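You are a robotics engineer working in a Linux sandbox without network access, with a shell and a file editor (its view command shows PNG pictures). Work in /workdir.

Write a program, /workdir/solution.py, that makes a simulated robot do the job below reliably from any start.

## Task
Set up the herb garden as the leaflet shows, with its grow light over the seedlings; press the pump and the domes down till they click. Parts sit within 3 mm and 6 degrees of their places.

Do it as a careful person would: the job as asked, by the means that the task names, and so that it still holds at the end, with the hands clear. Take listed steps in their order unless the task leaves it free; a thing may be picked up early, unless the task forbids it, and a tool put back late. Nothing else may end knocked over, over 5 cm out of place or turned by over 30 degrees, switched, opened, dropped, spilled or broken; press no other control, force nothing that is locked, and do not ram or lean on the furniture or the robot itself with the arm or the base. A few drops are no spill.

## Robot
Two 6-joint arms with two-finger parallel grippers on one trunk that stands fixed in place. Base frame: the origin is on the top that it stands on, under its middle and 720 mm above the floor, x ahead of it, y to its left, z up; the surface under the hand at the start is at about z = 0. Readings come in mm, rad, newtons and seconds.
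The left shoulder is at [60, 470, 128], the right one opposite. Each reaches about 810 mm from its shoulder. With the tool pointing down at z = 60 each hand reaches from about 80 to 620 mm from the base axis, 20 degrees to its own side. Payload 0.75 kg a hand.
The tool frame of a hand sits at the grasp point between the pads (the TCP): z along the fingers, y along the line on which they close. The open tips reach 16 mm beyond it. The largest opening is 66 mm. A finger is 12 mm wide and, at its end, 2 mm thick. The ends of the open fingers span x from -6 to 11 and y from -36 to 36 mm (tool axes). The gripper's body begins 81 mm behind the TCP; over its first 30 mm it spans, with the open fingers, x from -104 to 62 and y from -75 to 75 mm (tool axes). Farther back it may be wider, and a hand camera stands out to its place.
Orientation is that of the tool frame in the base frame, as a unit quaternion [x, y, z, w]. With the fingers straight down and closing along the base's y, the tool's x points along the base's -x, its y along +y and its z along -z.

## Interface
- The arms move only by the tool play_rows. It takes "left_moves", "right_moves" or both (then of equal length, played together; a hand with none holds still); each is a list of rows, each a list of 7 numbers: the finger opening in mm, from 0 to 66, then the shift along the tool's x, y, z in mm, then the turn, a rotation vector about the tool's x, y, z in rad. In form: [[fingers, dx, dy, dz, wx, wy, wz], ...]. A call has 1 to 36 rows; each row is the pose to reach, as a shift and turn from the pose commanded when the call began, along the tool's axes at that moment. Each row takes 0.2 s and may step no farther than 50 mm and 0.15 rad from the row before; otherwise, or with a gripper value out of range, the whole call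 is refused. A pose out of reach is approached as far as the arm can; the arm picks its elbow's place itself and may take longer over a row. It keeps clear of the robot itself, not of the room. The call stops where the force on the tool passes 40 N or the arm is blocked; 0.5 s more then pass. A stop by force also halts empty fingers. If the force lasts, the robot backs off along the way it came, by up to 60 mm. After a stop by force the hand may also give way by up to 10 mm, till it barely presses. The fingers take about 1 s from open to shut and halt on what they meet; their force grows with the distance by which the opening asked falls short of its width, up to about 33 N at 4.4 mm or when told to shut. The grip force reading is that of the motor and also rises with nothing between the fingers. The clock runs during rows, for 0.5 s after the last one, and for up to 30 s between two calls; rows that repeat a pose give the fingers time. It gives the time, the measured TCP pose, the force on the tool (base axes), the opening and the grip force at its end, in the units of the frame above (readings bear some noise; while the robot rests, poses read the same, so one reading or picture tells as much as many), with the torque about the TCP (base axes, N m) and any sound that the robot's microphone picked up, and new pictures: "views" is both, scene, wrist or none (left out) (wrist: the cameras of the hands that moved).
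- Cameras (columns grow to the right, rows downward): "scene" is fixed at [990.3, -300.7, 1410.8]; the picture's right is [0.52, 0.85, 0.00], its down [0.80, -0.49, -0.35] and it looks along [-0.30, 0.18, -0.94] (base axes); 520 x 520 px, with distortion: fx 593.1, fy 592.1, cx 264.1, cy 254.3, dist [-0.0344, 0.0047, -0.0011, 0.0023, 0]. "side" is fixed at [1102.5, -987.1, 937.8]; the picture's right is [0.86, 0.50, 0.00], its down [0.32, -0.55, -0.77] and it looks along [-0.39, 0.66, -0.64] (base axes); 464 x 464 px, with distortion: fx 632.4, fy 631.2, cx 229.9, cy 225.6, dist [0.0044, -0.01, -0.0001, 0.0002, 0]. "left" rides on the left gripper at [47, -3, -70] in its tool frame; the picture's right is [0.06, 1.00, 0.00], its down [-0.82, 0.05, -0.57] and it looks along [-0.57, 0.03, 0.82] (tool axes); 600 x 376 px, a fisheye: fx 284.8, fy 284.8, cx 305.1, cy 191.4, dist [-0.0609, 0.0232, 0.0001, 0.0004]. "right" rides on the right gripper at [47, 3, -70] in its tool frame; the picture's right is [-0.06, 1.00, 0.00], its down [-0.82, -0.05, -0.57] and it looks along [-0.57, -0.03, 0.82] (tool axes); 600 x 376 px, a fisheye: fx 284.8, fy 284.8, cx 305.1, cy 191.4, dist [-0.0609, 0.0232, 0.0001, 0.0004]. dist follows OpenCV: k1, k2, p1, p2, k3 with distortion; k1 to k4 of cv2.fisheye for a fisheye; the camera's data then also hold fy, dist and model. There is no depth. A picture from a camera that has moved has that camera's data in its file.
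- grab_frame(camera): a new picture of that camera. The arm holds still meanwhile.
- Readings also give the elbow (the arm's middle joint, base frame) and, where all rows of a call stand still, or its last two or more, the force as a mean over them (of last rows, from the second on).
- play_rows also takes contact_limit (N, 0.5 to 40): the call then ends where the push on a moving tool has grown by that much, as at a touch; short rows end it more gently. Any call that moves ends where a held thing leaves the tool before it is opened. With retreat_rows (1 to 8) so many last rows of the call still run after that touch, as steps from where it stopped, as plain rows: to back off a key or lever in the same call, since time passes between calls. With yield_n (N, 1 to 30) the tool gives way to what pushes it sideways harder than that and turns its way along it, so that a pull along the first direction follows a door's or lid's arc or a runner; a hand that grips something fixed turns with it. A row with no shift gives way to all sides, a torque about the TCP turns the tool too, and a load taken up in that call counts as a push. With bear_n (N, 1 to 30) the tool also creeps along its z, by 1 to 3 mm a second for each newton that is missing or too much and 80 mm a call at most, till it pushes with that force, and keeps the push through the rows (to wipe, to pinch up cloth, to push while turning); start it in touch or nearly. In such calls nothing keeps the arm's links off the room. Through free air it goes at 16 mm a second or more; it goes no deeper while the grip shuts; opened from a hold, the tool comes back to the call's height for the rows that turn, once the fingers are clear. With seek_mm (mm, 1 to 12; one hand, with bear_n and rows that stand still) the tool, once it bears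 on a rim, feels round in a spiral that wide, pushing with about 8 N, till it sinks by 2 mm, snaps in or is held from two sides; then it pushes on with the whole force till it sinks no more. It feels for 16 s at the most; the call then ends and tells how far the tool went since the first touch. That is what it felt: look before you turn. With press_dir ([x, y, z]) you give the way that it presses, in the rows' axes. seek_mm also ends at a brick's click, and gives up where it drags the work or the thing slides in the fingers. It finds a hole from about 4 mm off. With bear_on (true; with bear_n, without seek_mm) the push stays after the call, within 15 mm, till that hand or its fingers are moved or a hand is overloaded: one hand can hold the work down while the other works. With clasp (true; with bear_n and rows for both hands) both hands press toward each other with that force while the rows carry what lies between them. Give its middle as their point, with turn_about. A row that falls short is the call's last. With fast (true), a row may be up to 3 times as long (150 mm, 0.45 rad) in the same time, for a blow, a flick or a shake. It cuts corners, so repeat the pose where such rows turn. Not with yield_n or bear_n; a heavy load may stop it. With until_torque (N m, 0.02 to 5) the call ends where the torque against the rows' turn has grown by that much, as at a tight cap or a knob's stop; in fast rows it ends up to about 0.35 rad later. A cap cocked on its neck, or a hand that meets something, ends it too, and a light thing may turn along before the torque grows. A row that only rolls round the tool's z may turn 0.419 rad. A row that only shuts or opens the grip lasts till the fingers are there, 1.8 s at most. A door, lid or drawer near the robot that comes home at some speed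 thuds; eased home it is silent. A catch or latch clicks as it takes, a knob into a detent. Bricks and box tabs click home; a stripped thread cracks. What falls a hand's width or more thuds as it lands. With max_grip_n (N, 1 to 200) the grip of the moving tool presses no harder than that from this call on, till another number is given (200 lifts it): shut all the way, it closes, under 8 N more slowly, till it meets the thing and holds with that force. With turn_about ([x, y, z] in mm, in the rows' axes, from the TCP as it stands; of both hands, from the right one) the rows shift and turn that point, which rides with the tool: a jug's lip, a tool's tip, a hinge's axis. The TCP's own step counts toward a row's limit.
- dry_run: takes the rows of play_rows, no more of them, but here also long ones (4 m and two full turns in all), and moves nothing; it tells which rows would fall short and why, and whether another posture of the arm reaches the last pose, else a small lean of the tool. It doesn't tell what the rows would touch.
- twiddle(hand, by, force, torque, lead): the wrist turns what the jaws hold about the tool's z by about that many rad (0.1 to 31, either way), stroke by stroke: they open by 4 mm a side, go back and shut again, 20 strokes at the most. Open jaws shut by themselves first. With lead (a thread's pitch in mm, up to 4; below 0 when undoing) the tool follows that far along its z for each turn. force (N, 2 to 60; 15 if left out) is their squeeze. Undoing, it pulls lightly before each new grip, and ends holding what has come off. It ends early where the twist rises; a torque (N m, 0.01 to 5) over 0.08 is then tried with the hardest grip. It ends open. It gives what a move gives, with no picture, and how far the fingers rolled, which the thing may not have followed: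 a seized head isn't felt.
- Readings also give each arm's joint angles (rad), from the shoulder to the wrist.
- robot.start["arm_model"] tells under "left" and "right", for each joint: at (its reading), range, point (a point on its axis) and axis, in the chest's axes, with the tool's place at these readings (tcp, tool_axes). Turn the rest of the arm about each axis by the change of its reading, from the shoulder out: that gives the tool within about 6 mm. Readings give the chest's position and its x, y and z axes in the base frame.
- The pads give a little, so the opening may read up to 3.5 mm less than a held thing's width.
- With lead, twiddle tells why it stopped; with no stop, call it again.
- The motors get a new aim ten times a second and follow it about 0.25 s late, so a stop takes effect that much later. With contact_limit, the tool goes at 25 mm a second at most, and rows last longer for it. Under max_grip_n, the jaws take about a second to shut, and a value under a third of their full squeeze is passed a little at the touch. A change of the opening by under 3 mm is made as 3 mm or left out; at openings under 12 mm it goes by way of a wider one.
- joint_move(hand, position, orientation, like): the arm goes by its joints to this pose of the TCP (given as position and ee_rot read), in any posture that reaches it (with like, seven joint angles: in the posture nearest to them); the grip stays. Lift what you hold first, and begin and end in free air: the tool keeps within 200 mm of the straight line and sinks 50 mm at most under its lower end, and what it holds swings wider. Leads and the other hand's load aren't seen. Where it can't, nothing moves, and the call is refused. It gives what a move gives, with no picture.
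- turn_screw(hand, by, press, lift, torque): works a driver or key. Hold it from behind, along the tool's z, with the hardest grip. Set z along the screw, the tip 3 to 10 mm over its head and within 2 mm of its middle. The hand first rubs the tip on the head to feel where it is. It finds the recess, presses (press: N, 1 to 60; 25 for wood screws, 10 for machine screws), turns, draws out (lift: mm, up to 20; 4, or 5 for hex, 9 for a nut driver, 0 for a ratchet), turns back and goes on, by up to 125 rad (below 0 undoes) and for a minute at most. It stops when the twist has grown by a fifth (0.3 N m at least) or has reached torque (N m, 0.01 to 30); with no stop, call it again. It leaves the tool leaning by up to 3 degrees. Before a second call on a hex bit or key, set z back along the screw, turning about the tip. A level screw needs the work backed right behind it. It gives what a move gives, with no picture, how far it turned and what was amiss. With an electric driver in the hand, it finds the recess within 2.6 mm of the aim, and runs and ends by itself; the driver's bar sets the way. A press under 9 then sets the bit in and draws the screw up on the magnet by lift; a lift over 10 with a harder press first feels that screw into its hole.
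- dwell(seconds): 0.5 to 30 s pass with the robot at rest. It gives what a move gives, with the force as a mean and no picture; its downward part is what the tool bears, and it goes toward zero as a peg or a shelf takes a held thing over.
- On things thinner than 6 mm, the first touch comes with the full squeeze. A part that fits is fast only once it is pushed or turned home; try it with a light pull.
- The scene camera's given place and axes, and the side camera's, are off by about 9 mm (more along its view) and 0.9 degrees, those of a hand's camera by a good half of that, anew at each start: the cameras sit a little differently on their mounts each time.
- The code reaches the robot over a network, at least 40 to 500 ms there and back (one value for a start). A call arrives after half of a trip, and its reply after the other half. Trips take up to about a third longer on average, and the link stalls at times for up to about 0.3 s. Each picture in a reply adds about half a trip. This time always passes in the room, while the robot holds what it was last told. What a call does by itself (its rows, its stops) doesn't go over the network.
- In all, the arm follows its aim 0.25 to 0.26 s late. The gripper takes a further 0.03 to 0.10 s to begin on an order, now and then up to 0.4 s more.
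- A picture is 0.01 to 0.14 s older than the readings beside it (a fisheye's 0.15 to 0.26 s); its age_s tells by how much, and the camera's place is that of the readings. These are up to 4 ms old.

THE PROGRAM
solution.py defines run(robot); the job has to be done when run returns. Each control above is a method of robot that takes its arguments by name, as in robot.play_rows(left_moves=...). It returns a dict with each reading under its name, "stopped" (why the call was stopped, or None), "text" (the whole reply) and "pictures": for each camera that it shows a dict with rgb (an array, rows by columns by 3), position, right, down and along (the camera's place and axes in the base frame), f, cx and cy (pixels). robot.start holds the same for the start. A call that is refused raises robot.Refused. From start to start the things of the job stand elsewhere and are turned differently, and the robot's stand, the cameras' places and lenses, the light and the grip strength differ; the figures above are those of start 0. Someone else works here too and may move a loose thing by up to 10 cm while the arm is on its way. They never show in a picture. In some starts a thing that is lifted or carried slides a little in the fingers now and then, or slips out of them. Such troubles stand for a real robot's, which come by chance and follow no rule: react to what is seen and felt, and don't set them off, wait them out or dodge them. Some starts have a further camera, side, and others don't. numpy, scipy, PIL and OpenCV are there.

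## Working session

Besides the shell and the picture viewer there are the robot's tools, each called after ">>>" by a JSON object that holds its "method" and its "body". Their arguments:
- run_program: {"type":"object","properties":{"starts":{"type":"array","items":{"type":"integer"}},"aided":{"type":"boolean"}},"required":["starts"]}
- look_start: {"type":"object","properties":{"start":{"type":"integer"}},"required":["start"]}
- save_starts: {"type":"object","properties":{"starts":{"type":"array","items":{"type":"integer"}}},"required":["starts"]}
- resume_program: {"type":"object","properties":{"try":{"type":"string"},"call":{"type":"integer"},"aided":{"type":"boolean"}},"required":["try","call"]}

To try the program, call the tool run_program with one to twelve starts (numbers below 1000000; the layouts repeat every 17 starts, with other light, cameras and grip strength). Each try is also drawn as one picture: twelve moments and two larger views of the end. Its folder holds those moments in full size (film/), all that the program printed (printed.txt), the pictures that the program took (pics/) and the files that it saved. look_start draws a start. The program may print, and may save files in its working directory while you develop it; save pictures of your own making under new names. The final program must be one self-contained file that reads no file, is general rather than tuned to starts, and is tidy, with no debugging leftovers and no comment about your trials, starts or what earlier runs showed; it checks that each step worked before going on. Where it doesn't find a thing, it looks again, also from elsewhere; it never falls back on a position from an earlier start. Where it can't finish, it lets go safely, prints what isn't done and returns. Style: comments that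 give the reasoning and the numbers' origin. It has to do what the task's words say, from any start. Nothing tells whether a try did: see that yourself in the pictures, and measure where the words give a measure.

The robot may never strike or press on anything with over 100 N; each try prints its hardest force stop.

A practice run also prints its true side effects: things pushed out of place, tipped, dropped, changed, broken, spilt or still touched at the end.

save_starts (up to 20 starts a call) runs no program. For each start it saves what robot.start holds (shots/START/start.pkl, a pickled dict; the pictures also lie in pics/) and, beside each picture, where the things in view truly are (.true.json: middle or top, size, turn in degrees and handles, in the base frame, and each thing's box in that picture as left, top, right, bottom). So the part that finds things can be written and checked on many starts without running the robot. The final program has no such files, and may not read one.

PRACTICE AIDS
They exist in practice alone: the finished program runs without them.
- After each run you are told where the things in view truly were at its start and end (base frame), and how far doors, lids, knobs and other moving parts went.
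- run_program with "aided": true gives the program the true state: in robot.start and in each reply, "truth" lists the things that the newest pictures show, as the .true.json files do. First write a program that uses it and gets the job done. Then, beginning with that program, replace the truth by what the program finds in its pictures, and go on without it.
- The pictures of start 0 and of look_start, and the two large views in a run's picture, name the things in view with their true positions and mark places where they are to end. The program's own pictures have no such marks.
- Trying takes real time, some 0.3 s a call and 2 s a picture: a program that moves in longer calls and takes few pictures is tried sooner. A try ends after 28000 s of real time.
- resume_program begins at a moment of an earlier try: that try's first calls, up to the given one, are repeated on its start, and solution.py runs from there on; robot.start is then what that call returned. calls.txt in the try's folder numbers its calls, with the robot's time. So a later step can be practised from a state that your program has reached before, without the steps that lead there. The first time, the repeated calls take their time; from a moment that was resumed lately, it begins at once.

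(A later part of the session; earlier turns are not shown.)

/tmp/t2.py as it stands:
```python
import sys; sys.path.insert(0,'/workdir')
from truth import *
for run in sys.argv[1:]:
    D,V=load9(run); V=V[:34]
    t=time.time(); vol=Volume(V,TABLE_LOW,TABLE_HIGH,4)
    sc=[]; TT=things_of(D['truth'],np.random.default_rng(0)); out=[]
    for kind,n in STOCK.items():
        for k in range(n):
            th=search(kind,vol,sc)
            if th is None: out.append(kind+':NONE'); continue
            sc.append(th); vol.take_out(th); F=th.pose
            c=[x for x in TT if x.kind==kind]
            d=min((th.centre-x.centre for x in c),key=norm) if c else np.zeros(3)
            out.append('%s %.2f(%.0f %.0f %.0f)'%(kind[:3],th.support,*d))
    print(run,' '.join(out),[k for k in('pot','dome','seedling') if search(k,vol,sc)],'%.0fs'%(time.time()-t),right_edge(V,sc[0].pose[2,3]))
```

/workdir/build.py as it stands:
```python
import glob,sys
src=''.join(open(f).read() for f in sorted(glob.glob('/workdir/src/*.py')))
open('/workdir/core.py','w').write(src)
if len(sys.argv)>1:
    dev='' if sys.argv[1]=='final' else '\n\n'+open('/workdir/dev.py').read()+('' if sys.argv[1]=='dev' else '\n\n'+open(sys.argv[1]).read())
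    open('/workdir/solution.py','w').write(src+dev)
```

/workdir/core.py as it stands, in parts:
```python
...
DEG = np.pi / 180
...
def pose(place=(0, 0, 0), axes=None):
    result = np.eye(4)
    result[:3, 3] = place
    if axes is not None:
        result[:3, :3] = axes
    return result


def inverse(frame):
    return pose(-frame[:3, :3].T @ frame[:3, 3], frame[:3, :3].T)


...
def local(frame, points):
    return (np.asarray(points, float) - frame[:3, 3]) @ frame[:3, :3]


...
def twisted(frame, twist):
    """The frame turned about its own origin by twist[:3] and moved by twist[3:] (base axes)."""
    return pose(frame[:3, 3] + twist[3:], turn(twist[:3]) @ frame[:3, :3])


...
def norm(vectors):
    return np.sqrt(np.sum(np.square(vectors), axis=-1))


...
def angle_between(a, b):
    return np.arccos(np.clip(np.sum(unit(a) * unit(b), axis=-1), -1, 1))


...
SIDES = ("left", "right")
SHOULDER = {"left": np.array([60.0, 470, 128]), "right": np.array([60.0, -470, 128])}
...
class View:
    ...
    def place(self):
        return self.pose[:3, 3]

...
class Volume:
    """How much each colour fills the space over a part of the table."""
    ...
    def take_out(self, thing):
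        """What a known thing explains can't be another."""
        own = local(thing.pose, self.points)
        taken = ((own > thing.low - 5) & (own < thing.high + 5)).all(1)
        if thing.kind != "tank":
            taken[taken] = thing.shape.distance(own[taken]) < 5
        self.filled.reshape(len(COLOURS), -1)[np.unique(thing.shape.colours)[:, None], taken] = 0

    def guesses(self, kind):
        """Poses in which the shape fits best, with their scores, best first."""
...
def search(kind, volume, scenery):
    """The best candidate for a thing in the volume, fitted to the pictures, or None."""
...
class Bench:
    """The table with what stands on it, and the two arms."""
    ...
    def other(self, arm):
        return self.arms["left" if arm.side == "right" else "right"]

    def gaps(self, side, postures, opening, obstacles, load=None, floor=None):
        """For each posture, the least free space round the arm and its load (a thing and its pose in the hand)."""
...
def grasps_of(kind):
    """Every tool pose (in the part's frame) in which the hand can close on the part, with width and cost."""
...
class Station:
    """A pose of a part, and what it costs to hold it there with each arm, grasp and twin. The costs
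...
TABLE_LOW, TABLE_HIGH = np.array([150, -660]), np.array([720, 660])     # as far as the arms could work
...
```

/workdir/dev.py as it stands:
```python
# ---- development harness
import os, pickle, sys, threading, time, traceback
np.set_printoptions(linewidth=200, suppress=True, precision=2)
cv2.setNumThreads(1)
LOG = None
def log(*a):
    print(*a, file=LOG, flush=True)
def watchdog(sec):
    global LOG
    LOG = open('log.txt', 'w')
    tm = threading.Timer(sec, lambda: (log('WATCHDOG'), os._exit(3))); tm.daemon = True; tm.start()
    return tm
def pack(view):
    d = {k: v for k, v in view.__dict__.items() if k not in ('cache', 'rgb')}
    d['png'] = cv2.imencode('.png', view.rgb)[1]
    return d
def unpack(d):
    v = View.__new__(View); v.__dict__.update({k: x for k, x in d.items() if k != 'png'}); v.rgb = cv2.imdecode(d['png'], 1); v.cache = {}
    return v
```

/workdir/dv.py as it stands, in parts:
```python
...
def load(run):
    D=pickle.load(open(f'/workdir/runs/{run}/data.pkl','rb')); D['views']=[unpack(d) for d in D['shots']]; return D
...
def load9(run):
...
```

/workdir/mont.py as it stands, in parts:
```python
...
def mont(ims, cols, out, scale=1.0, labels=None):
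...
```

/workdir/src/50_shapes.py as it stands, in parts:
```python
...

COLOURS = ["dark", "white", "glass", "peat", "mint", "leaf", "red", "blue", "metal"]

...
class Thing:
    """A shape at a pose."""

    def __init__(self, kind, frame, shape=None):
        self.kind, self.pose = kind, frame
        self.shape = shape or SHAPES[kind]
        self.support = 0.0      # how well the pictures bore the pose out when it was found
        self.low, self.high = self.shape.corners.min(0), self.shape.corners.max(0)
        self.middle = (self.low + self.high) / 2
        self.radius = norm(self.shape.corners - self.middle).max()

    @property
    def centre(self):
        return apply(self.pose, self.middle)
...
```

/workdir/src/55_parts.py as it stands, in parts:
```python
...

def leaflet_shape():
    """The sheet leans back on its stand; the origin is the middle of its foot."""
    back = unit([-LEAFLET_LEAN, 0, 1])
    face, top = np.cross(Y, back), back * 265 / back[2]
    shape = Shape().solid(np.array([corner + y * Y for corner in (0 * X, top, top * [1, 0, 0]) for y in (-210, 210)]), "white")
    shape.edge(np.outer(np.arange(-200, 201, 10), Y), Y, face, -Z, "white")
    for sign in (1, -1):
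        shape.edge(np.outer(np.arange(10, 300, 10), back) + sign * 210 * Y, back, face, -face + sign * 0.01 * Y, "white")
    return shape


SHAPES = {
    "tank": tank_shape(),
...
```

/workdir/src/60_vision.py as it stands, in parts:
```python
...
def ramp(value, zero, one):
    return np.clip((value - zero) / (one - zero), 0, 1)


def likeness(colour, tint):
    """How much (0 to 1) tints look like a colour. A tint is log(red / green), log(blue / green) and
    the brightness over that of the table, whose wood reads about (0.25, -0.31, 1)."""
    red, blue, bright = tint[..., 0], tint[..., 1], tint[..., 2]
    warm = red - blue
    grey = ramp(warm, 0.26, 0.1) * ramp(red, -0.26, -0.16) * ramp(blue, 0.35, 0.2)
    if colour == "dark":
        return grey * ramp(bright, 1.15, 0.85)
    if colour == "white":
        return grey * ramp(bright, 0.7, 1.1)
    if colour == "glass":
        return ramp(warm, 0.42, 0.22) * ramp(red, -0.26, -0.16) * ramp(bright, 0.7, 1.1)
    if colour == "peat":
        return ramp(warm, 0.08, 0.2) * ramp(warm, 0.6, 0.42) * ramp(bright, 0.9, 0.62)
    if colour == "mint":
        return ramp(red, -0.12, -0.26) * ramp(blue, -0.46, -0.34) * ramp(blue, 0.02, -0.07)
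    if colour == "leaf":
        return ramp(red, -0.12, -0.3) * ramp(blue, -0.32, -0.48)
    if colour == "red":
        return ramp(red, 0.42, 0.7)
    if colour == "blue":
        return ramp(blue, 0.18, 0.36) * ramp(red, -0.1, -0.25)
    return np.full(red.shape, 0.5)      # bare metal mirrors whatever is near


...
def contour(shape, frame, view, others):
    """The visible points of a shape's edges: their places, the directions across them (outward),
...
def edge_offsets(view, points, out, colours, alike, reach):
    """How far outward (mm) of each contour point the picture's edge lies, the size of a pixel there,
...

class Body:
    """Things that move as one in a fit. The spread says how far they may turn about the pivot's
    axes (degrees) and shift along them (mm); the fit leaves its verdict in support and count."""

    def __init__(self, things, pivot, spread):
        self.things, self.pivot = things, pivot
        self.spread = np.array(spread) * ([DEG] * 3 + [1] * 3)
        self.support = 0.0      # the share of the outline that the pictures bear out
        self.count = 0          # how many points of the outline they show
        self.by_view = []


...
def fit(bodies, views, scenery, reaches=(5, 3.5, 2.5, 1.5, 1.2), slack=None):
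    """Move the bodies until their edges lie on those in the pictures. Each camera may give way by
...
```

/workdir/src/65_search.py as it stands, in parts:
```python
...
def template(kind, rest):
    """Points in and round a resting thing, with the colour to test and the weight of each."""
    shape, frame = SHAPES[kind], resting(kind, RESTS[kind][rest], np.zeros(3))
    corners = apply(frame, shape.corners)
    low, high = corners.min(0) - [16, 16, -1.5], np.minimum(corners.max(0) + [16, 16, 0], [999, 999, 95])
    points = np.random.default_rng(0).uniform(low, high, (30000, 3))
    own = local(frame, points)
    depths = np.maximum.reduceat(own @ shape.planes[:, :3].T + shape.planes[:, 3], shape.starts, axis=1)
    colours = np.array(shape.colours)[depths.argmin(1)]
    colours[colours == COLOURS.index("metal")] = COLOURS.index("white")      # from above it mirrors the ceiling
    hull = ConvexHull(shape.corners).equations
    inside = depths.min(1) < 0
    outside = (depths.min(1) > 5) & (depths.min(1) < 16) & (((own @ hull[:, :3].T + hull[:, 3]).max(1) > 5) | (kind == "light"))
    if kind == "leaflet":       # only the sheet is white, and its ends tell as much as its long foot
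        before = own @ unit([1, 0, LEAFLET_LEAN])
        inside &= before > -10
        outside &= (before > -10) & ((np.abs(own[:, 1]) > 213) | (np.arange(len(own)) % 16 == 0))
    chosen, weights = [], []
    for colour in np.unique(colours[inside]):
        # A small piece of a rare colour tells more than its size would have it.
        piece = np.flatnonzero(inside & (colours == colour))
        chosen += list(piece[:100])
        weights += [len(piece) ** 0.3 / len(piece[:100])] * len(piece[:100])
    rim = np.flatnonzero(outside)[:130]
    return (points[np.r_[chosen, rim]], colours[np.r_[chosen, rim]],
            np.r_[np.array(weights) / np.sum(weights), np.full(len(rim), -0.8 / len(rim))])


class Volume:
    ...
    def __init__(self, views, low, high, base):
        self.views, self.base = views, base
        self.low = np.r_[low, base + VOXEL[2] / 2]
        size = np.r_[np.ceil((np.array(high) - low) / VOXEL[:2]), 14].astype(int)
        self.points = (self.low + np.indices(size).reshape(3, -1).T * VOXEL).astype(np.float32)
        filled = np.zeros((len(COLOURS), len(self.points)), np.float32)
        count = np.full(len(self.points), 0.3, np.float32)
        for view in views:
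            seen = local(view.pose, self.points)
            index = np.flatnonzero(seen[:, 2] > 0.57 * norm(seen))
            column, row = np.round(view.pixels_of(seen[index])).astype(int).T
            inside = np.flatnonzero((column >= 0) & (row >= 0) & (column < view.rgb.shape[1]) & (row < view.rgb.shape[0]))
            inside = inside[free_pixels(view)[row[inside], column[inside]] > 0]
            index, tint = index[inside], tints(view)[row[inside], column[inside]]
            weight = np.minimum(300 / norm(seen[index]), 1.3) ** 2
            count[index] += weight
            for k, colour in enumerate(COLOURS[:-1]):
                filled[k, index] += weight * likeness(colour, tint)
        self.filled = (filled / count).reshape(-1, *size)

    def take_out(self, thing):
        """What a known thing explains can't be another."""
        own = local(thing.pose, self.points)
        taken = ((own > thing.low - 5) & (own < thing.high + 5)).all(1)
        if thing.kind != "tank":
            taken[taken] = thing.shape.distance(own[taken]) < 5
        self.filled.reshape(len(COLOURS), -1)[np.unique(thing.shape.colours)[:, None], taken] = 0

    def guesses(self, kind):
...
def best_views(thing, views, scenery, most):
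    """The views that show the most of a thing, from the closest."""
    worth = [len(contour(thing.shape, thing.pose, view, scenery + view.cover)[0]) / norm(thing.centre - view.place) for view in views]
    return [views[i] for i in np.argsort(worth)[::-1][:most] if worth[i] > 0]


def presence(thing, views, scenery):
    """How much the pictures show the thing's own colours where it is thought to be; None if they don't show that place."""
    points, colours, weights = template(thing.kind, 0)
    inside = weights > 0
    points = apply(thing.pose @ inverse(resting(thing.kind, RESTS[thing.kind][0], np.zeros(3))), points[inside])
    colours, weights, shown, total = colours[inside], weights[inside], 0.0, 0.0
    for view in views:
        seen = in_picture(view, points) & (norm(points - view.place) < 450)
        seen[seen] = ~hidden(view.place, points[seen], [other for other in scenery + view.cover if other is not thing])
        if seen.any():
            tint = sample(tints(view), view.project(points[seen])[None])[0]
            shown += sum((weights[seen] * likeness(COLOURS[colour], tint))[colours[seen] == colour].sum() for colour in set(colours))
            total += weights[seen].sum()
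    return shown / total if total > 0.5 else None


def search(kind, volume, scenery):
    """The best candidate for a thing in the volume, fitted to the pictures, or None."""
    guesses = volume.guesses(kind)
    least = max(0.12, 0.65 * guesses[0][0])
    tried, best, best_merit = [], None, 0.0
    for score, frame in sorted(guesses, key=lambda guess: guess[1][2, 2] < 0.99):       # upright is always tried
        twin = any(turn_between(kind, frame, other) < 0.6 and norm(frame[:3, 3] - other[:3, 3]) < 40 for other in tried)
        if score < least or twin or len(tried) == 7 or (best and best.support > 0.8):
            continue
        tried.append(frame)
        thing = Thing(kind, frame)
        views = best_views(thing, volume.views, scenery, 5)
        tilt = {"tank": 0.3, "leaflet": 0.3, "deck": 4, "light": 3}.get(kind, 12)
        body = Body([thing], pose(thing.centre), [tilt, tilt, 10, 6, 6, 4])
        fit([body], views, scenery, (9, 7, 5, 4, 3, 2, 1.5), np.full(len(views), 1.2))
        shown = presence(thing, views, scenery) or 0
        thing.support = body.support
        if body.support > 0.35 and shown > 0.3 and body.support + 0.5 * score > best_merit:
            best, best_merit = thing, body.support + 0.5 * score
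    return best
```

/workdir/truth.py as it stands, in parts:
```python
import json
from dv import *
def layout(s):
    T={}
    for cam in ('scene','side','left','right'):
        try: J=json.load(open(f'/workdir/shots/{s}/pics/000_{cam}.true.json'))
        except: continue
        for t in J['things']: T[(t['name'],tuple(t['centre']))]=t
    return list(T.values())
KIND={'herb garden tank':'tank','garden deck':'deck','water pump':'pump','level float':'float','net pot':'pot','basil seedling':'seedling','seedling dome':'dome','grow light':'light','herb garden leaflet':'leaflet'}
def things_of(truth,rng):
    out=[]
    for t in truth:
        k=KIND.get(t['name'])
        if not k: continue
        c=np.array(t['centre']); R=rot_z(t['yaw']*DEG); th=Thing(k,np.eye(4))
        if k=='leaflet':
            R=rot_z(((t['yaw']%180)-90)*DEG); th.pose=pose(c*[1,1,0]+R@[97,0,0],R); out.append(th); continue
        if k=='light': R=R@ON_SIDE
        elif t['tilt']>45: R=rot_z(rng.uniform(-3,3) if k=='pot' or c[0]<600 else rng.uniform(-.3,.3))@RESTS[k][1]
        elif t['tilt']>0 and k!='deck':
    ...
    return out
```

View /workdir/view/a.png

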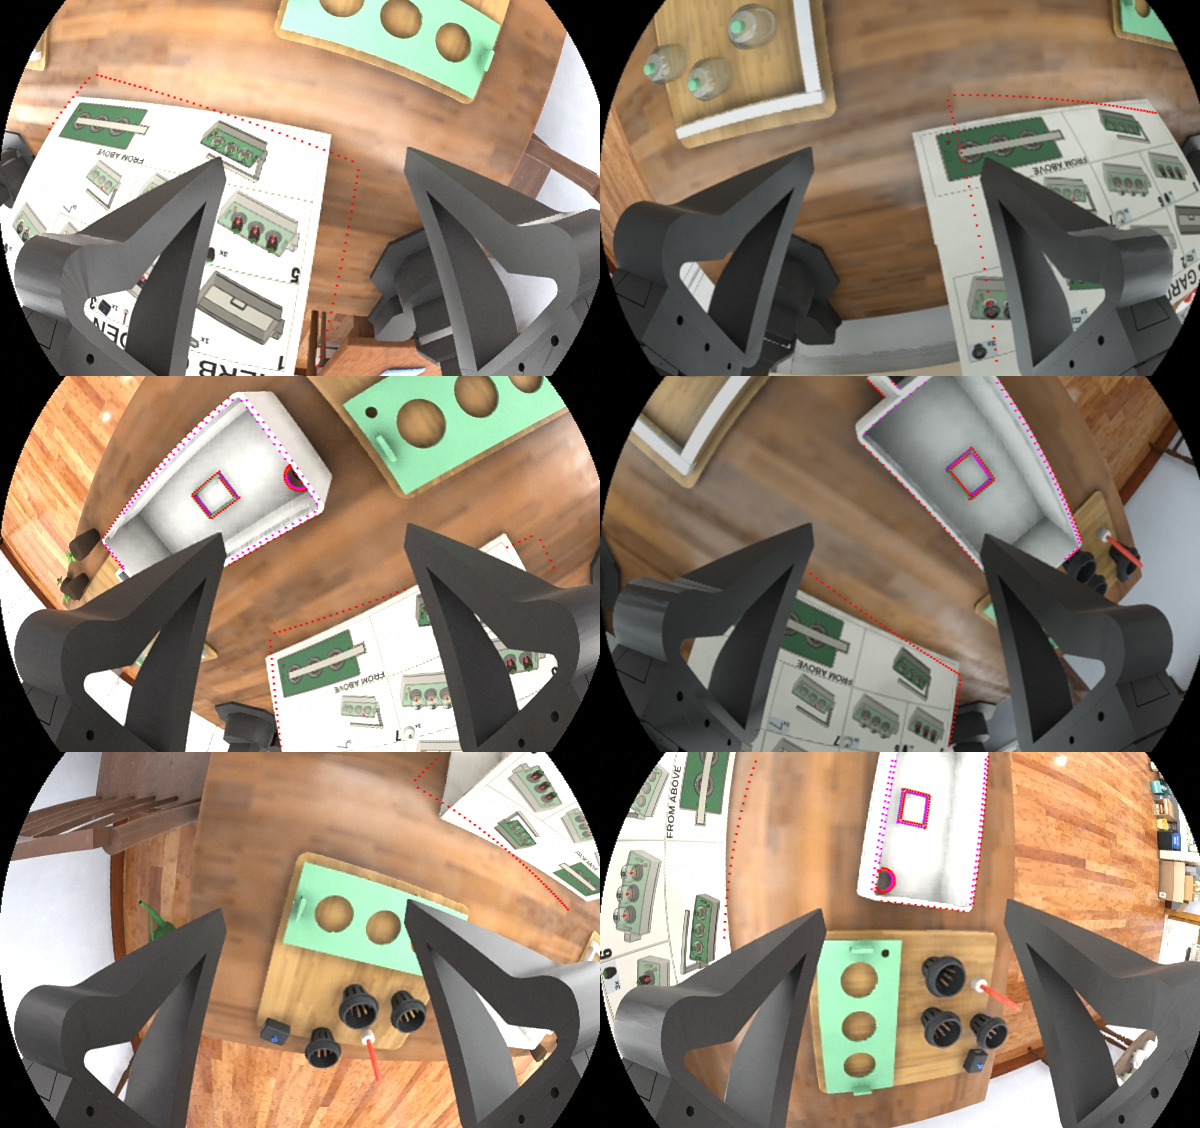

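```bash
cd /workdir; python3 - <<'E'
p='src/50_shapes.py'; s=open(p).read()
s=s.replace('"red", "blue", "metal"]','"red", "blue", "paper", "metal"]')
open(p,'w').write(s)
p='src/55_parts.py'; s=open(p).read()
a=s.index('def leaflet_shape'); b=s.index('SHAPES = {')
s=s[:a]+s[a:b].replace('"white"','"paper"')+s[b:]
open(p,'w').write(s)
p='src/60_vision.py'; s=open(p).read()
s=s.replace("""    return np.full(red.shape, 0.5) ""","""    if colour == "paper":               # with all its print, it is anything but wood
        return ramp(warm, 0.4, 0.25)
    return np.full(red.shape, 0.5) """)
open(p,'w').write(s)
p='src/65_search.py'; s=open(p).read()
s=s.replace("""        self.filled = (filled / count).reshape(-1, *size)
""","""        self.filled = (filled / count).reshape(-1, *size)
        self.filled[COLOURS.index("paper")] **= 4       # so vague a colour counts only where all pictures agree
""")
s=s.replace("only the sheet is white, and its ends","only the sheet counts, and its ends")
s=s.replace("""        body = Body([thing], pose(thing.centre), [tilt, tilt, 10, 6, 6, 4])
        fit([body], views, scenery, (9, 7, 5, 4, 3, 2, 1.5), np.full(len(views), 1.2))
""","""        wide = 4 if kind == "leaflet" else 1
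        body = Body([thing], pose(thing.centre), [tilt, tilt, 10, 6 * wide, 6 * wide, 4])
        fit([body], views, scenery, np.geomspace(9 * wide, 1.5, 6 + wide), np.full(len(views), 1.2))
""")
open(p,'w').write(s)
E
python3 build.py; sed -i "s/\[k for k in('pot','dome','seedling') if search(k,vol,sc)\]/[(k,'%.2f'%t.support,t.centre) for k in('pot','dome','seedling','pump','float') for t in [search(k,vol,sc)] if t]/" /tmp/t2.py; python3 /tmp/t2.py 009_start0 009_start5 009_start10 009_start16
```

```text
009_start0 tan 0.82(8 -3 4) leaflet:NONE dec 0.89(8 -2 2) lig 0.76(8 -5 2) pot 0.82(7 -2 2) pot 0.88(7 -2 2) pot 0.87(9 -1 -2) pum 0.91(7 -3 0) flo 0.89(8 -2 2) dom 0.54(8 -7 2) dom 0.57(7 -5 1) dom 0.77(7 -5 3) see 0.93(8 -5 2) see 0.92(8 -5 4) see 0.79(7 -5 4) [('pot', '0.36', array([158.  , 435.84,  28.88])), ('pump', '0.35', array([153.53, 493.43,  19.99]))] 11s -630.0
009_start5 tan 0.80(5 -6 2) lea 0.92(4 -4 4) dec 0.91(1 -5 1) lig 0.83(9 -6 1) pot 0.84(2 -6 -1) pot 0.86(-1 -7 0) pot 0.82(4 -8 1) pum 0.93(3 -7 -1) flo 0.87(2 -6 0) dom 0.51(11 -4 -1) dom 0.62(9 -5 0) dom 0.60(8 -3 -1) see 0.94(10 -7 2) see 0.95(6 -7 3) see 0.90(8 -8 5) [('pot', '0.35', array([157.96, 435.38,  26.9 ])), ('dome', '0.49', array([247.4 , 205.92,  25.17])), ('pump', '0.40', array([154.95, 498.48,  20.25])), ('float', '0.62', array([248.06, 189.51,  10.74]))] 10s -534.0
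009_start10 tan 0.77(3 3 1) lea 0.89(2 1 4) dec 0.93(5 3 -0) lig 0.76(1 3 -2) pot 0.80(6 5 -2) pot 0.76(6 5 -1) pot 0.73(4 4 -2) pum 0.79(5 5 -3) flo 0.83(5 4 -1) dom 0.62(1 3 -2) dom 0.67(-0 4 -2) dom 0.62(0 2 -2) see 0.88(-3 3 1) see 0.84(2 4 -2) see 0.73(-1 5 -0) [('dome', '0.36', array([297.84, 223.55,  26.28])), ('pump', '0.36', array([157.47, 496.7 ,  19.42])), ('float', '0.65', array([300.54, 199.22,  11.26]))] 13s -526.0
009_start16 tan 0.83(-3 -3 2) leaflet:NONE dec 0.82(-5 -2 1) lig 0.78(-0 -4 -1) pot 0.82(-6 -2 1) pot 0.78(-5 -2 -1) pot 0.77(-6 -2 0) pum 0.92(-6 -1 0) flo 0.80(-6 -2 0) dom 0.56(-1 -4 -1) dom 0.58(2 -3 -1) dom 0.54(-1 -2 -1) see 0.92(-2 -5 1) see 0.96(-3 -5 1) see 0.82(-1 -5 2) [] 11s -530.0
```

```bash
cd /workdir; cat > /tmp/t3.py <<'E'
import sys; sys.path.insert(0,'/workdir')
from truth import *
ims=[]
for run in sys.argv[1:]:
    D,V=load9(run); V=V[:34]
    vol=Volume(V,TABLE_LOW,TABLE_HIGH,4)
    tank=search('tank',vol,[]); vol.take_out(tank)
    print(run)
    for s,F in vol.guesses('leaflet')[:4]: print('%.2f'%s,F[:3,3],'yaw %.0f'%(np.arctan2(F[1,0],F[0,0])/DEG))
    P=vol.filled[COLOURS.index('paper')]
    ims+=[cv2.cvtColor((255*P[:,:,k]).astype(np.uint8),cv2.COLOR_GRAY2BGR) for k in (0,5,11)]
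mont(ims,3,'/workdir/view/a.png',1.5)
E
python3 /tmp/t3.py 009_start0 009_start5 009_start10 009_start16
```

```text
009_start0
0.50 [536.77   2.35   4.  ] yaw -10
0.49 [537.6   13.65   4.  ] yaw -5
0.48 [516.77  52.65   4.  ] yaw 10
0.48 [490.39  28.86   4.  ] yaw 15
009_start5
0.53 [297.6   31.35   4.  ] yaw 5
0.50 [296.77  37.65   4.  ] yaw 10
0.50 [516.77 122.35   4.  ] yaw -10
0.50 [507.6  123.65   4.  ] yaw -5
009_start10
0.49 [301.77  32.35   4.  ] yaw -10
0.48 [518.48 144.92   4.  ] yaw 20
0.48 [577.88 125.     4.  ] yaw 0
0.48 [307.6   38.65   4.  ] yaw -5
009_start16
0.51 [537.88  65.     4.  ] yaw 0
0.51 [542.6   71.35   4.  ] yaw 5
0.50 [532.6   63.65   4.  ] yaw -5
0.50 [566.77  67.35   4.  ] yaw -10
```

View /workdir/view/a.png

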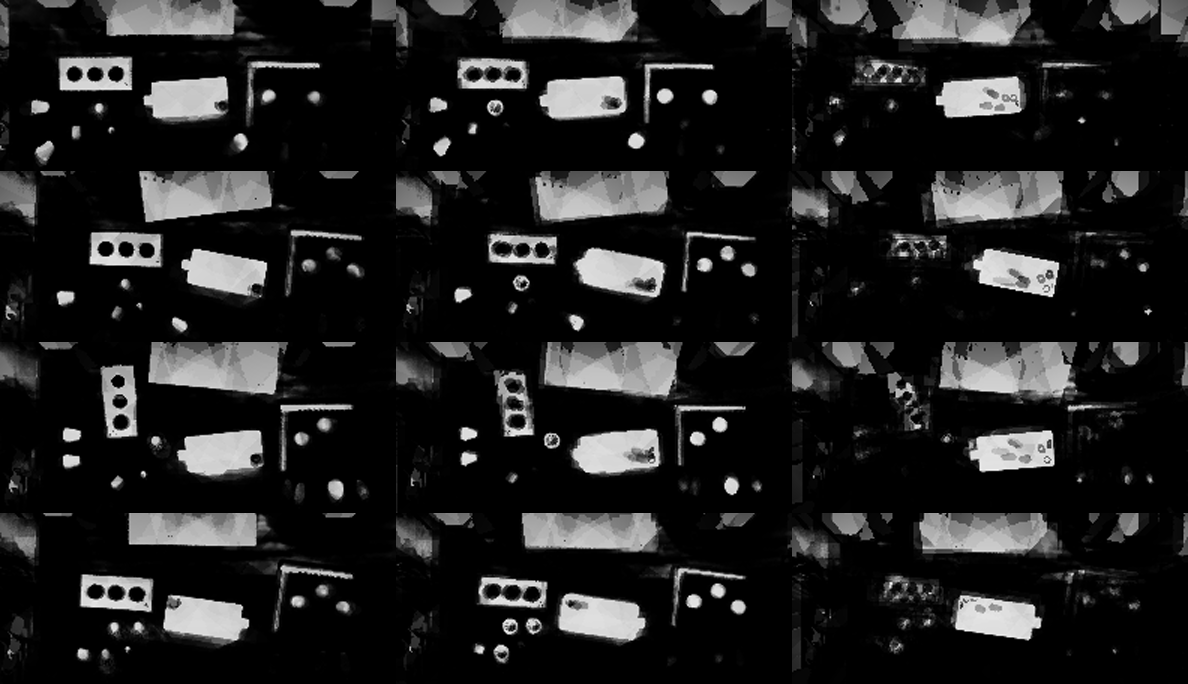

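```bash
cd /workdir; python3 - <<'E'
p='src/65_search.py'; s=open(p).read()
s=s.replace("""        self.filled.reshape(len(COLOURS), -1)[np.unique(thing.shape.colours)[:, None], taken] = 0
""","""        colours = np.arange(len(COLOURS)) if thing.kind == "leaflet" else np.r_[thing.shape.colours, COLOURS.index("paper")]
        self.filled.reshape(len(COLOURS), -1)[np.unique(colours)[:, None], taken] = 0
""")
s=s.replace("""        self.filled = (filled / count).reshape(-1, *size)
""","""        for shoulder in SHOULDER.values():      # the arms' dark feet are no parts
            filled[:, norm(self.points[:, :2] - shoulder[:2]) < 150] = 0
        self.filled = (filled / count).reshape(-1, *size)
""")
s=s.replace("""        if body.support > 0.35 and shown > 0.3 and""","""        if body.support > (0.4 if kind == "dome" else 0.5) and shown > 0.4 and""")
open(p,'w').write(s)
E
python3 build.py; python3 /tmp/t2.py 009_start0 009_start5 009_start10 009_start16
```

```text
009_start0 tan 0.82(8 -3 4) lea 0.90(8 -1 5) dec 0.89(8 -2 2) lig 0.76(8 -5 2) pot 0.82(7 -2 2) pot 0.88(7 -2 2) pot 0.87(9 -1 -2) pum 0.91(7 -3 0) flo 0.89(8 -2 2) dom 0.54(8 -7 2) dom 0.57(7 -5 1) dom 0.77(7 -5 3) see 0.93(8 -5 2) see 0.92(8 -5 4) see 0.79(7 -5 4) [] 13s -630.0
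009_start5 tan 0.80(5 -6 2) lea 0.92(4 -4 4) dec 0.91(1 -5 1) lig 0.83(9 -6 1) pot 0.84(2 -6 -1) pot 0.86(-1 -7 0) pot 0.82(4 -8 1) pum 0.93(3 -7 -1) flo 0.87(2 -6 0) dom 0.51(11 -4 -1) dom 0.62(9 -5 0) dom 0.60(8 -3 -1) see 0.94(10 -7 2) see 0.95(6 -7 3) see 0.90(8 -8 5) [('float', '0.51', array([ 193.5 , -185.24,   11.55]))] 11s -534.0
009_start10 tan 0.77(3 3 1) lea 0.89(2 1 4) dec 0.93(5 3 -0) lig 0.76(1 3 -2) pot 0.80(6 5 -2) pot 0.76(6 5 -1) pot 0.73(4 4 -2) pum 0.79(5 5 -3) flo 0.83(5 4 -1) dom 0.62(1 3 -2) dom 0.67(-0 4 -2) dom 0.62(0 2 -2) see 0.88(-3 3 1) see 0.84(2 4 -2) see 0.73(-1 5 -0) [] 13s -526.0
009_start16 tan 0.83(-3 -3 2) lea 0.94(0 0 0) dec 0.82(-5 -2 1) lig 0.78(-0 -4 -1) pot 0.82(-6 -2 1) pot 0.78(-5 -2 -1) pot 0.77(-6 -2 0) pum 0.92(-6 -1 0) flo 0.80(-6 -2 0) dom 0.56(-1 -4 -1) dom 0.58(2 -3 -1) dom 0.54(-1 -2 -1) see 0.92(-2 -5 1) see 0.96(-3 -5 1) see 0.82(-1 -5 2) [] 11s -530.0
```

```bash
cd /workdir; head -8 runs/009_start0/calls.txt | cut -c1-200; tail -2 runs/009_start0/calls.txt | cut -c1-200; ls runs/009_start0; ls runs/009_start0/pics | head -3; python3 - <<'E'
import pickle
D=pickle.load(open('/workdir/runs/009_start0/data.pkl','rb'))
for t in D['truth'][:4]: print(t)
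E
cat > /tmp/t4.py <<'E'
import sys; sys.path.insert(0,'/workdir')
from truth import *
class R0: pass
s=5
rob=R0(); rob.start=pickle.load(open(f'shots/{s}/start.pkl','rb')); B=Bench(rob); B.things=things_of(layout(s),np.random.default_rng(s))
K=lambda k:[t for t in B.things if t.kind==k]; tank=K('tank')[0]
p=K('deck')[0]; G=grasps_of('deck'); F=tank.pose@pose(81*Z); e=Station(B,p,F,G,True)
for side in (0,1):
  for g in range(len(G[0])):
    if np.isfinite(e.costs[side,g,0]):
        at,back,up=e.postures[side,:,g,0]
        print(SIDES[side],G[0][g][:3,3].round(),G[0][g][:3,2].round(2),'%.2f'%e.costs[side,g,0],{t.kind:B.gaps(SIDES[side],[at,back,up],15,[t],floor=0).round() for t in B.things if t is not p and B.gaps(SIDES[side],[at,back,up],15,[t],floor=0).min()<9})
print(len(G[0]), sorted(set(np.round(angle_between(G[0][:,:3,2],-Z)/DEG))))
E
python3 /tmp/t4.py
```

```text
1 2.9 s play_rows
2 6.0 s play_rows
3 8.8 s play_rows
4 9.0 s grab_frame
5 11.4 s play_rows
6 11.6 s grab_frame
7 16.4 s play_rows
8 16.6 s grab_frame
74 169.9 s grab_frame
75 172.1 s play_rows
calls.txt
data.pkl
film
film.png
log.txt
pics
printed.txt
solution.py
000_left.json
000_left.png
000_right.json
{'name': 'herb garden tank', 'centre': [465.0, -40.0, 43.0], 'size': [278.0, 115.0, 85.0], 'yaw': 94.0, 'tilt': 0, 'foot_top_z': [0.0, 85.0]}
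{'name': 'level float', 'centre': [570.0, -290.0, 61.0], 'size': [21.0, 21.0, 105.0], 'yaw': 90.0, 'tilt': 0, 'foot_top_z': [8.0, 113.0]}
{'name': 'garden deck', 'centre': [387.0, -341.0, 26.0], 'size': [241.0, 107.0, 22.0], 'yaw': 90.0, 'tilt': 0, 'foot_top_z': [15.0, 37.0]}
{'name': 'net pot', 'centre': [498.0, -330.0, 36.0], 'size': [56.0, 53.0, 55.0], 'yaw': -78.0, 'tilt': 0, 'foot_top_z': [8.0, 63.0]}
left [111.   7.  20.] [ 0.   -0.92 -0.38] 2.21 {'tank': array([ 2., 15., 25.])}
left [111.   9.  15.] [ 0.   -0.92 -0.38] 2.07 {'tank': array([ 2., 15., 25.])}
left [111.   1.  23.] [ 0.   -0.38 -0.92] 0.99 {'tank': array([ 3., 25., 25.])}
left [111.   6.  21.] [ 0.   -0.38 -0.92] 1.18 {'tank': array([ 3., 25., 25.])}
left [111.  -0.  23.] [ 0.   -0.26 -0.97] 0.92 {'tank': array([ 3., 25., 25.])}
left [111.   5.  22.] [ 0.   -0.26 -0.97] 1.13 {'tank': array([ 3., 25., 25.])}
left [111.  -1.  23.] [ 0.   -0.13 -0.99] 0.87 {'tank': array([ 3., 25., 25.])}
left [111.   4.  23.] [ 0.   -0.13 -0.99] 1.10 {'tank': array([ 3., 25., 25.])}
left [111.  -2.  23.] [ 0.  0. -1.] 0.86 {'tank': array([ 3., 25., 25.])}
left [111.   2.  23.] [ 0.  0. -1.] 1.09 {'tank': array([ 3., 25., 25.])}
left [111.  -4.  23.] [ 0.    0.13 -0.99] 1.00 {'tank': array([ 3., 25., 25.])}
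left [111.   1.  23.] [ 0.    0.13 -0.99] 1.11 {'tank': array([ 3., 25., 25.])}
left [111.  11.  21.] [ 0.   -0.92 -0.38] 2.64 {'tank': array([ 3., 16., 25.])}
left [111.  13.  16.] [ 0.   -0.92 -0.38] 2.50 {'tank': array([ 3., 16., 25.])}
left [111.  10.  22.] [ 0.   -0.87 -0.5 ] 2.52 {'tank': array([ 3., 20., 25.])}
left [111.  12.  18.] [ 0.   -0.87 -0.5 ] 2.46 {'tank': array([ 3., 20., 25.])}
left [111.   8.  24.] [ 0.   -0.79 -0.61] 2.36 {'tank': array([ 3., 24., 25.])}
left [111.  11.  20.] [ 0.   -0.79 -0.61] 2.37 {'tank': array([ 3., 24., 25.])}
left [111.   7.  25.] [ 0.   -0.71 -0.71] 2.10 {'tank': array([ 3., 25., 25.])}
left [111.  11.  21.] [ 0.   -0.71 -0.71] 2.11 {'tank': array([ 3., 25., 25.])}
left [111.   6.  25.] [ 0.   -0.61 -0.79] 1.73 {'tank': array([ 4., 25., 25.])}
left [111.  10.  22.] [ 0.   -0.61 -0.79] 1.82 {'tank': array([ 4., 25., 25.])}
left [111.   4.  26.] [ 0.   -0.5  -0.87] 1.52 {'tank': array([ 4., 25., 25.])}
left [111.   8.  24.] [ 0.   -0.5  -0.87] 1.68 {'tank': array([ 4., 25., 25.])}
left [111.   2.  27.] [ 0.   -0.38 -0.92] 1.42 {'tank': array([ 5., 25., 25.])}
left [111.   7.  25.] [ 0.   -0.38 -0.92] 1.61 {'tank': array([ 5., 25., 25.])}
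left [111.   1.  27.] [ 0.   -0.26 -0.97] 1.36 {'tank': array([ 5., 25., 25.])}
left [111.   6.  25.] [ 0.   -0.26 -0.97] 1.57 {'tank': array([ 5., 25., 25.])}
left [111.  -1.  27.] [ 0.   -0.13 -0.99] 1.31 {'tank': array([ 6., 25., 25.])}
left [111.   4.  26.] [ 0.   -0.13 -0.99] 1.54 {'tank': array([ 6., 25., 25.])}
left [111.  -2.  26.] [ 0.  0. -1.] 1.29 {'tank': array([ 7., 25., 25.])}
left [111.   2.  26.] [ 0.  0. -1.] 1.53 {'tank': array([ 7., 25., 25.])}
left [111.  -4.  26.] [ 0.    0.13 -0.99] 1.50 {'tank': array([ 6., 25., 25.])}
left [111.   1.  27.] [ 0.    0.13 -0.99] 1.60 {'tank': array([ 6., 25., 25.])}
left [-111.    8.   19.] [ 0.   -0.97 -0.26] 2.23 {'tank': array([ 2., 11., 25.]), 'leaflet': array([  5., -19.,  22.])}
left [-111.    7.   20.] [ 0.   -0.92 -0.38] 1.96 {'tank': array([ 2., 15., 25.]), 'leaflet': array([24.,  3., 25.])}
left [-111.    9.   15.] [ 0.   -0.92 -0.38] 1.96 {'tank': array([ 2., 15., 25.]), 'leaflet': array([  9., -11.,  25.])}
left [-111.    6.   21.] [ 0.   -0.38 -0.92] 1.87 {'tank': array([ 3., 25., 25.])}
left [-111.   11.   20.] [ 0.   -0.97 -0.26] 2.67 {'tank': array([ 3., 12., 25.]), 'leaflet': array([  2., -22.,  20.])}
left [-111.   11.   21.] [ 0.   -0.92 -0.38] 2.40 {'tank': array([ 3., 16., 25.]), 'leaflet': array([22.,  1., 25.])}
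left [-111.   13.   16.] [ 0.   -0.92 -0.38] 2.40 {'tank': array([ 3., 16., 25.]), 'leaflet': array([  7., -13.,  25.])}
left [-111.   10.   22.] [ 0.   -0.87 -0.5 ] 2.18 {'tank': array([ 3., 20., 25.])}
left [-111.   12.   18.] [ 0.   -0.87 -0.5 ] 2.18 {'tank': array([ 3., 20., 25.]), 'leaflet': array([17.,  0., 25.])}
left [-111.    8.   24.] [ 0.   -0.79 -0.61] 1.98 {'tank': array([ 3., 24., 25.])}
left [-111.   11.   20.] [ 0.   -0.79 -0.61] 1.98 {'tank': array([ 3., 24., 25.])}
left [-111.    7.   25.] [ 0.   -0.71 -0.71] 1.81 {'tank': array([ 3., 25., 25.])}
left [-111.   11.   21.] [ 0.   -0.71 -0.71] 1.81 {'tank': array([ 3., 25., 25.])}
left [-111.    6.   25.] [ 0.   -0.61 -0.79] 1.66 {'tank': array([ 4., 25., 25.])}
left [-111.   10.   22.] [ 0.   -0.61 -0.79] 1.69 {'tank': array([ 4., 25., 25.])}
left [-111.    4.   26.] [ 0.   -0.5  -0.87] 1.60 {'tank': array([ 4., 25., 25.])}
left [-111.    8.   24.] [ 0.   -0.5  -0.87] 1.61 {'tank': array([ 4., 25., 25.])}
left [-111.    7.   25.] [ 0.   -0.38 -0.92] 2.32 {'tank': array([ 5., 25., 25.])}
right [-111.    8.   19.] [ 0.   -0.97 -0.26] 2.15 {'tank': array([ 2., 11., 25.]), 'leaflet': array([-41., -41., -34.])}
right [-111.    7.   20.] [ 0.   -0.92 -0.38] 1.93 {'tank': array([ 2., 15., 25.]), 'leaflet': array([-34., -36., -28.])}
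right [-111.    9.   15.] [ 0.   -0.92 -0.38] 1.93 {'tank': array([ 2., 15., 25.]), 'leaflet': array([-35., -38., -29.])}
right [-111.   11.   20.] [ 0.   -0.97 -0.26] 2.59 {'tank': array([ 3., 12., 25.]), 'leaflet': array([-41., -41., -34.])}
right [-111.   11.   21.] [ 0.   -0.92 -0.38] 2.36 {'tank': array([ 3., 16., 25.]), 'leaflet': array([-35., -37., -28.])}
right [-111.   13.   16.] [ 0.   -0.92 -0.38] 2.37 {'tank': array([ 3., 16., 25.]), 'leaflet': array([-36., -39., -29.])}
right [-111.   10.   22.] [ 0.   -0.87 -0.5 ] 2.16 {'tank': array([ 3., 20., 25.]), 'leaflet': array([-28., -30., -23.])}
right [-111.   12.   18.] [ 0.   -0.87 -0.5 ] 2.16 {'tank': array([ 3., 20., 25.]), 'leaflet': array([-30., -31., -24.])}
right [-111.    8.   24.] [ 0.   -0.79 -0.61] 1.98 {'tank': array([ 3., 24., 25.]), 'leaflet': array([-20., -24., -17.])}
right [-111.   11.   20.] [ 0.   -0.79 -0.61] 1.98 {'tank': array([ 3., 24., 25.]), 'leaflet': array([-22., -24., -18.])}
right [-111.    7.   25.] [ 0.   -0.71 -0.71] 1.81 {'tank': array([ 3., 25., 25.]), 'leaflet': array([-12., -19.,  -9.])}
right [-111.   11.   21.] [ 0.   -0.71 -0.71] 1.81 {'tank': array([ 3., 25., 25.]), 'leaflet': array([-14., -20., -11.])}
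right [-111.    6.   25.] [ 0.   -0.61 -0.79] 1.82 {'tank': array([ 4., 25., 25.]), 'leaflet': array([-4., -9., -1.])}
right [-111.   10.   22.] [ 0.   -0.61 -0.79] 1.75 {'tank': array([ 4., 25., 25.]), 'leaflet': array([ -5., -10.,  -3.])}
right [-111.    4.   26.] [ 0.   -0.5  -0.87] 2.23 {'tank': array([ 4., 25., 25.]), 'leaflet': array([4., 1., 5.])}
right [-111.    8.   24.] [ 0.   -0.5  -0.87] 2.11 {'tank': array([ 4., 25., 25.]), 'leaflet': array([ 3., -1.,  4.])}
120 [np.float64(0.0), np.float64(8.0), np.float64(15.0), np.float64(23.0), np.float64(30.0), np.float64(38.0), np.float64(45.0), np.float64(53.0), np.float64(60.0), np.float64(68.0), np.float64(75.0)]
```

```bash
cd /workdir; python3 - <<'E'
p='src/60_vision.py'; s=open(p).read()
a=s.index('class Body:')
s=s[:a]+'''class Freedom:
    """How far things may move together in a fit: turns about the pivot's axes (degrees), then shifts along them."""

    def __init__(self, things, pivot, spread):
        self.things, self.pivot = list(things), pivot
        self.spread = np.array(spread) * ([DEG] * 3 + [1] * 3)


def screens(thing, view, scenery):
    return [other for other in scenery + view.cover if other.original is not thing]


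def fit(freedoms, views, scenery, reaches, slack=0.7):
    """Move things until their edges lie on those in the pictures, seeking so far (mm) in each round.
    Each camera may give way by its slack (mm), so that what one picture shows keeps its relative place.
    Leaves each thing's support, and gives the poses to which the cameras gave way."""
    things = {thing: thing.pose for freedom in freedoms for thing in freedom.things}
    pivots = [freedom.pivot for freedom in freedoms] + [view.pose for view in views]
    spread = np.concatenate([freedom.spread for freedom in freedoms]
                            + [give * np.array([0.003] * 3 + [1] * 3) for give in np.broadcast_to(slack, len(views))])
    state = np.zeros(len(spread))
    columns = {thing: [k for k, freedom in enumerate(freedoms) if thing in freedom.things] for thing in things}
    for reach in reaches:
        slopes, found = [np.zeros((0, len(state)))], [np.zeros((0, 6))]
        for (k, thing), (i, view) in itertools.product(enumerate(things), enumerate(views)):
            points, out, colours, alike = contour(thing.shape, thing.pose, view, screens(thing, view, scenery))
            if len(points) < 3:
                continue
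            slope = np.zeros((len(points), len(state)))
            for column in columns[thing] + [len(freedoms) + i]:
                across = out @ pivots[column][:3, :3] * (1 if column < len(freedoms) else -1)
                slope[:, 6 * column:6 * column + 6] = np.c_[np.cross(local(pivots[column], points), across), across]
            slopes.append(slope)
            found.append(np.c_[(*edge_offsets(view, points, out, colours, alike, reach), alike, np.tile([k, i], (len(points), 1)))])
        slopes, (offset, pixel, clear, alike, thing_of, view_of) = np.vstack(slopes), np.vstack(found).T
        change = np.zeros(len(state))
        for width in (0.8, 0.5, 0.35):
            # Neighbouring edge points share their errors, so each counts as a third.
            weight = clear / 3 / (pixel ** 2 + 0.1) / (1 + ((offset - slopes @ change) / np.maximum(width * reach, 0.6 * pixel)) ** 2)
            change = np.linalg.solve(slopes.T @ (slopes * weight[:, None]) + np.diag(spread ** -2.0),
                                     slopes.T @ (weight * offset) - state / spread ** 2)
        state += change
        moved = [pivot @ twisted(np.eye(4), twist) for pivot, twist in zip(pivots, state.reshape(-1, 6))]
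        for thing, start in things.items():
            thing.pose = start
            for column in columns[thing][::-1]:
                thing.pose = moved[column] @ inverse(pivots[column]) @ thing.pose
        for view, camera in zip(views, moved[len(freedoms):]):
            view.pose = camera
    for view, camera in zip(views, pivots[len(freedoms):]):
        view.pose = camera
    good = np.minimum(clear / 0.25, 1) * np.exp(-0.5 * ((offset - slopes @ change) / np.hypot(0.8, pixel)) ** 2)
    for k, thing in enumerate(things):
        outline = (thing_of == k) & (alike == 0)
        thing.support = good[outline].sum() / (outline.sum() + 5)
        thing.supports = [(good[outline & (view_of == i)].sum() + 5) / ((outline & (view_of == i)).sum() + 5) for i in range(len(views))]
    return moved[len(freedoms):]
'''
open(p,'w').write(s)

p='src/50_shapes.py'; s=open(p).read()
s=s.replace('''    """A shape at a pose."""

    def __init__(self, kind, frame, shape=None):
        self.kind, self.pose = kind, frame
''','''    """A shape at a pose. It may be a copy, which keeps where its original was at some moment."""

    def __init__(self, kind, frame, shape=None, original=None):
        self.kind, self.pose, self.original = kind, frame, original or self
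''')
s=s.replace('''        self.support = 0.0      # how well the pictures bore the pose out when it was found
''','''        self.support = 0.0      # the share of its outline that the pictures of the last fit bore out
        self.supports = []      # the same picture by picture; near 1 where one shows little of it
''')
open(p,'w').write(s)

p='src/65_search.py'; s=open(p).read()
s=s.replace("""        body = Body([thing], pose(thing.centre), [tilt, tilt, 10, 6 * wide, 6 * wide, 4])
        fit([body], views, scenery, np.geomspace(9 * wide, 1.5, 6 + wide), np.full(len(views), 1.2))
""","""        freedom = Freedom([thing], pose(thing.centre), [tilt, tilt, 10, 6 * wide, 6 * wide, 4])
        fit([freedom], views, scenery, np.geomspace(9 * wide, 1.5, 6 + wide), 1.2)
""")
s=s.replace("""        thing.support = body.support
""","").replace("body.support","thing.support")
s=s.replace("""thing.shape, thing.pose, view, scenery + view.cover)[0])""","""thing.shape, thing.pose, view, screens(thing, view, scenery))[0])""")
s=s.replace("""[other for other in scenery + view.cover if other is not thing])""","""screens(thing, view, scenery))""")
open(p,'w').write(s)
E
python3 build.py; python3 /tmp/t2.py 009_start5; grep -n "reply\['text'\]\|\.text" -r e*.py | head -3; python3 - <<'E'
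import pickle
D=pickle.load(open('/workdir/shots/0/start.pkl','rb')); print(D.keys()); print(D.get('text','')[:600])
E
```

```text
009_start5 tan 0.80(5 -6 2) lea 0.92(4 -4 4) dec 0.91(1 -5 1) lig 0.83(9 -6 1) pot 0.84(2 -6 -1) pot 0.86(-1 -7 0) pot 0.82(4 -8 1) pum 0.93(3 -7 -1) flo 0.87(2 -6 0) dom 0.51(11 -4 -1) dom 0.62(9 -5 0) dom 0.60(8 -3 -1) see 0.94(10 -7 2) see 0.95(6 -7 3) see 0.90(8 -8 5) [('float', '0.51', array([ 193.5 , -185.24,   11.55]))] 11s -534.0
dict_keys(['stopped', 'text', 'time_s', 'left_position', 'left_ee_rot', 'left_ft_force', 'left_wrist_torque', 'left_width', 'left_finger_force', 'left_joint angles', 'left_elbow', 'right_position', 'right_ee_rot', 'right_ft_force', 'right_wrist_torque', 'right_width', 'right_finger_force', 'right_joint angles', 'right_elbow', 'chest position', 'chest axes', 'pictures', 'arm_model'])
time_s: 0.0
left_position: [306.2, 178.8, 237.7]
left_ee_rot: [0.0, 1.0, 0.003, -0.003]
left_ft_force: [-0.6, -0.1, -0.6]
left_wrist_torque: [-0.02, -0.03, 0.01]
left_width: 66.0
left_finger_force: 0.0
left_joint angles: [0.869, 0.082, 0.0, 1.438, 0.0, 1.632, 0.867]
left_elbow: [114.1, 406.1, 422.0]
right_position: [329.9, -128.8, 236.8]
right_ee_rot: [-0.001, 1.0, -0.004, -0.004]
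right_ft_force: [-0.8, 0.3, -0.6]
right_wrist_torque: [0.04, -0.02, -0.01]
right_width: 66.0
right_finger_force: 0.1
right_joint angles: [0.902, 0.278, 0.0, 1.171, 0.0, 1.705, 0.899]
right_elbow: [147.1, -360.0, 399.
```

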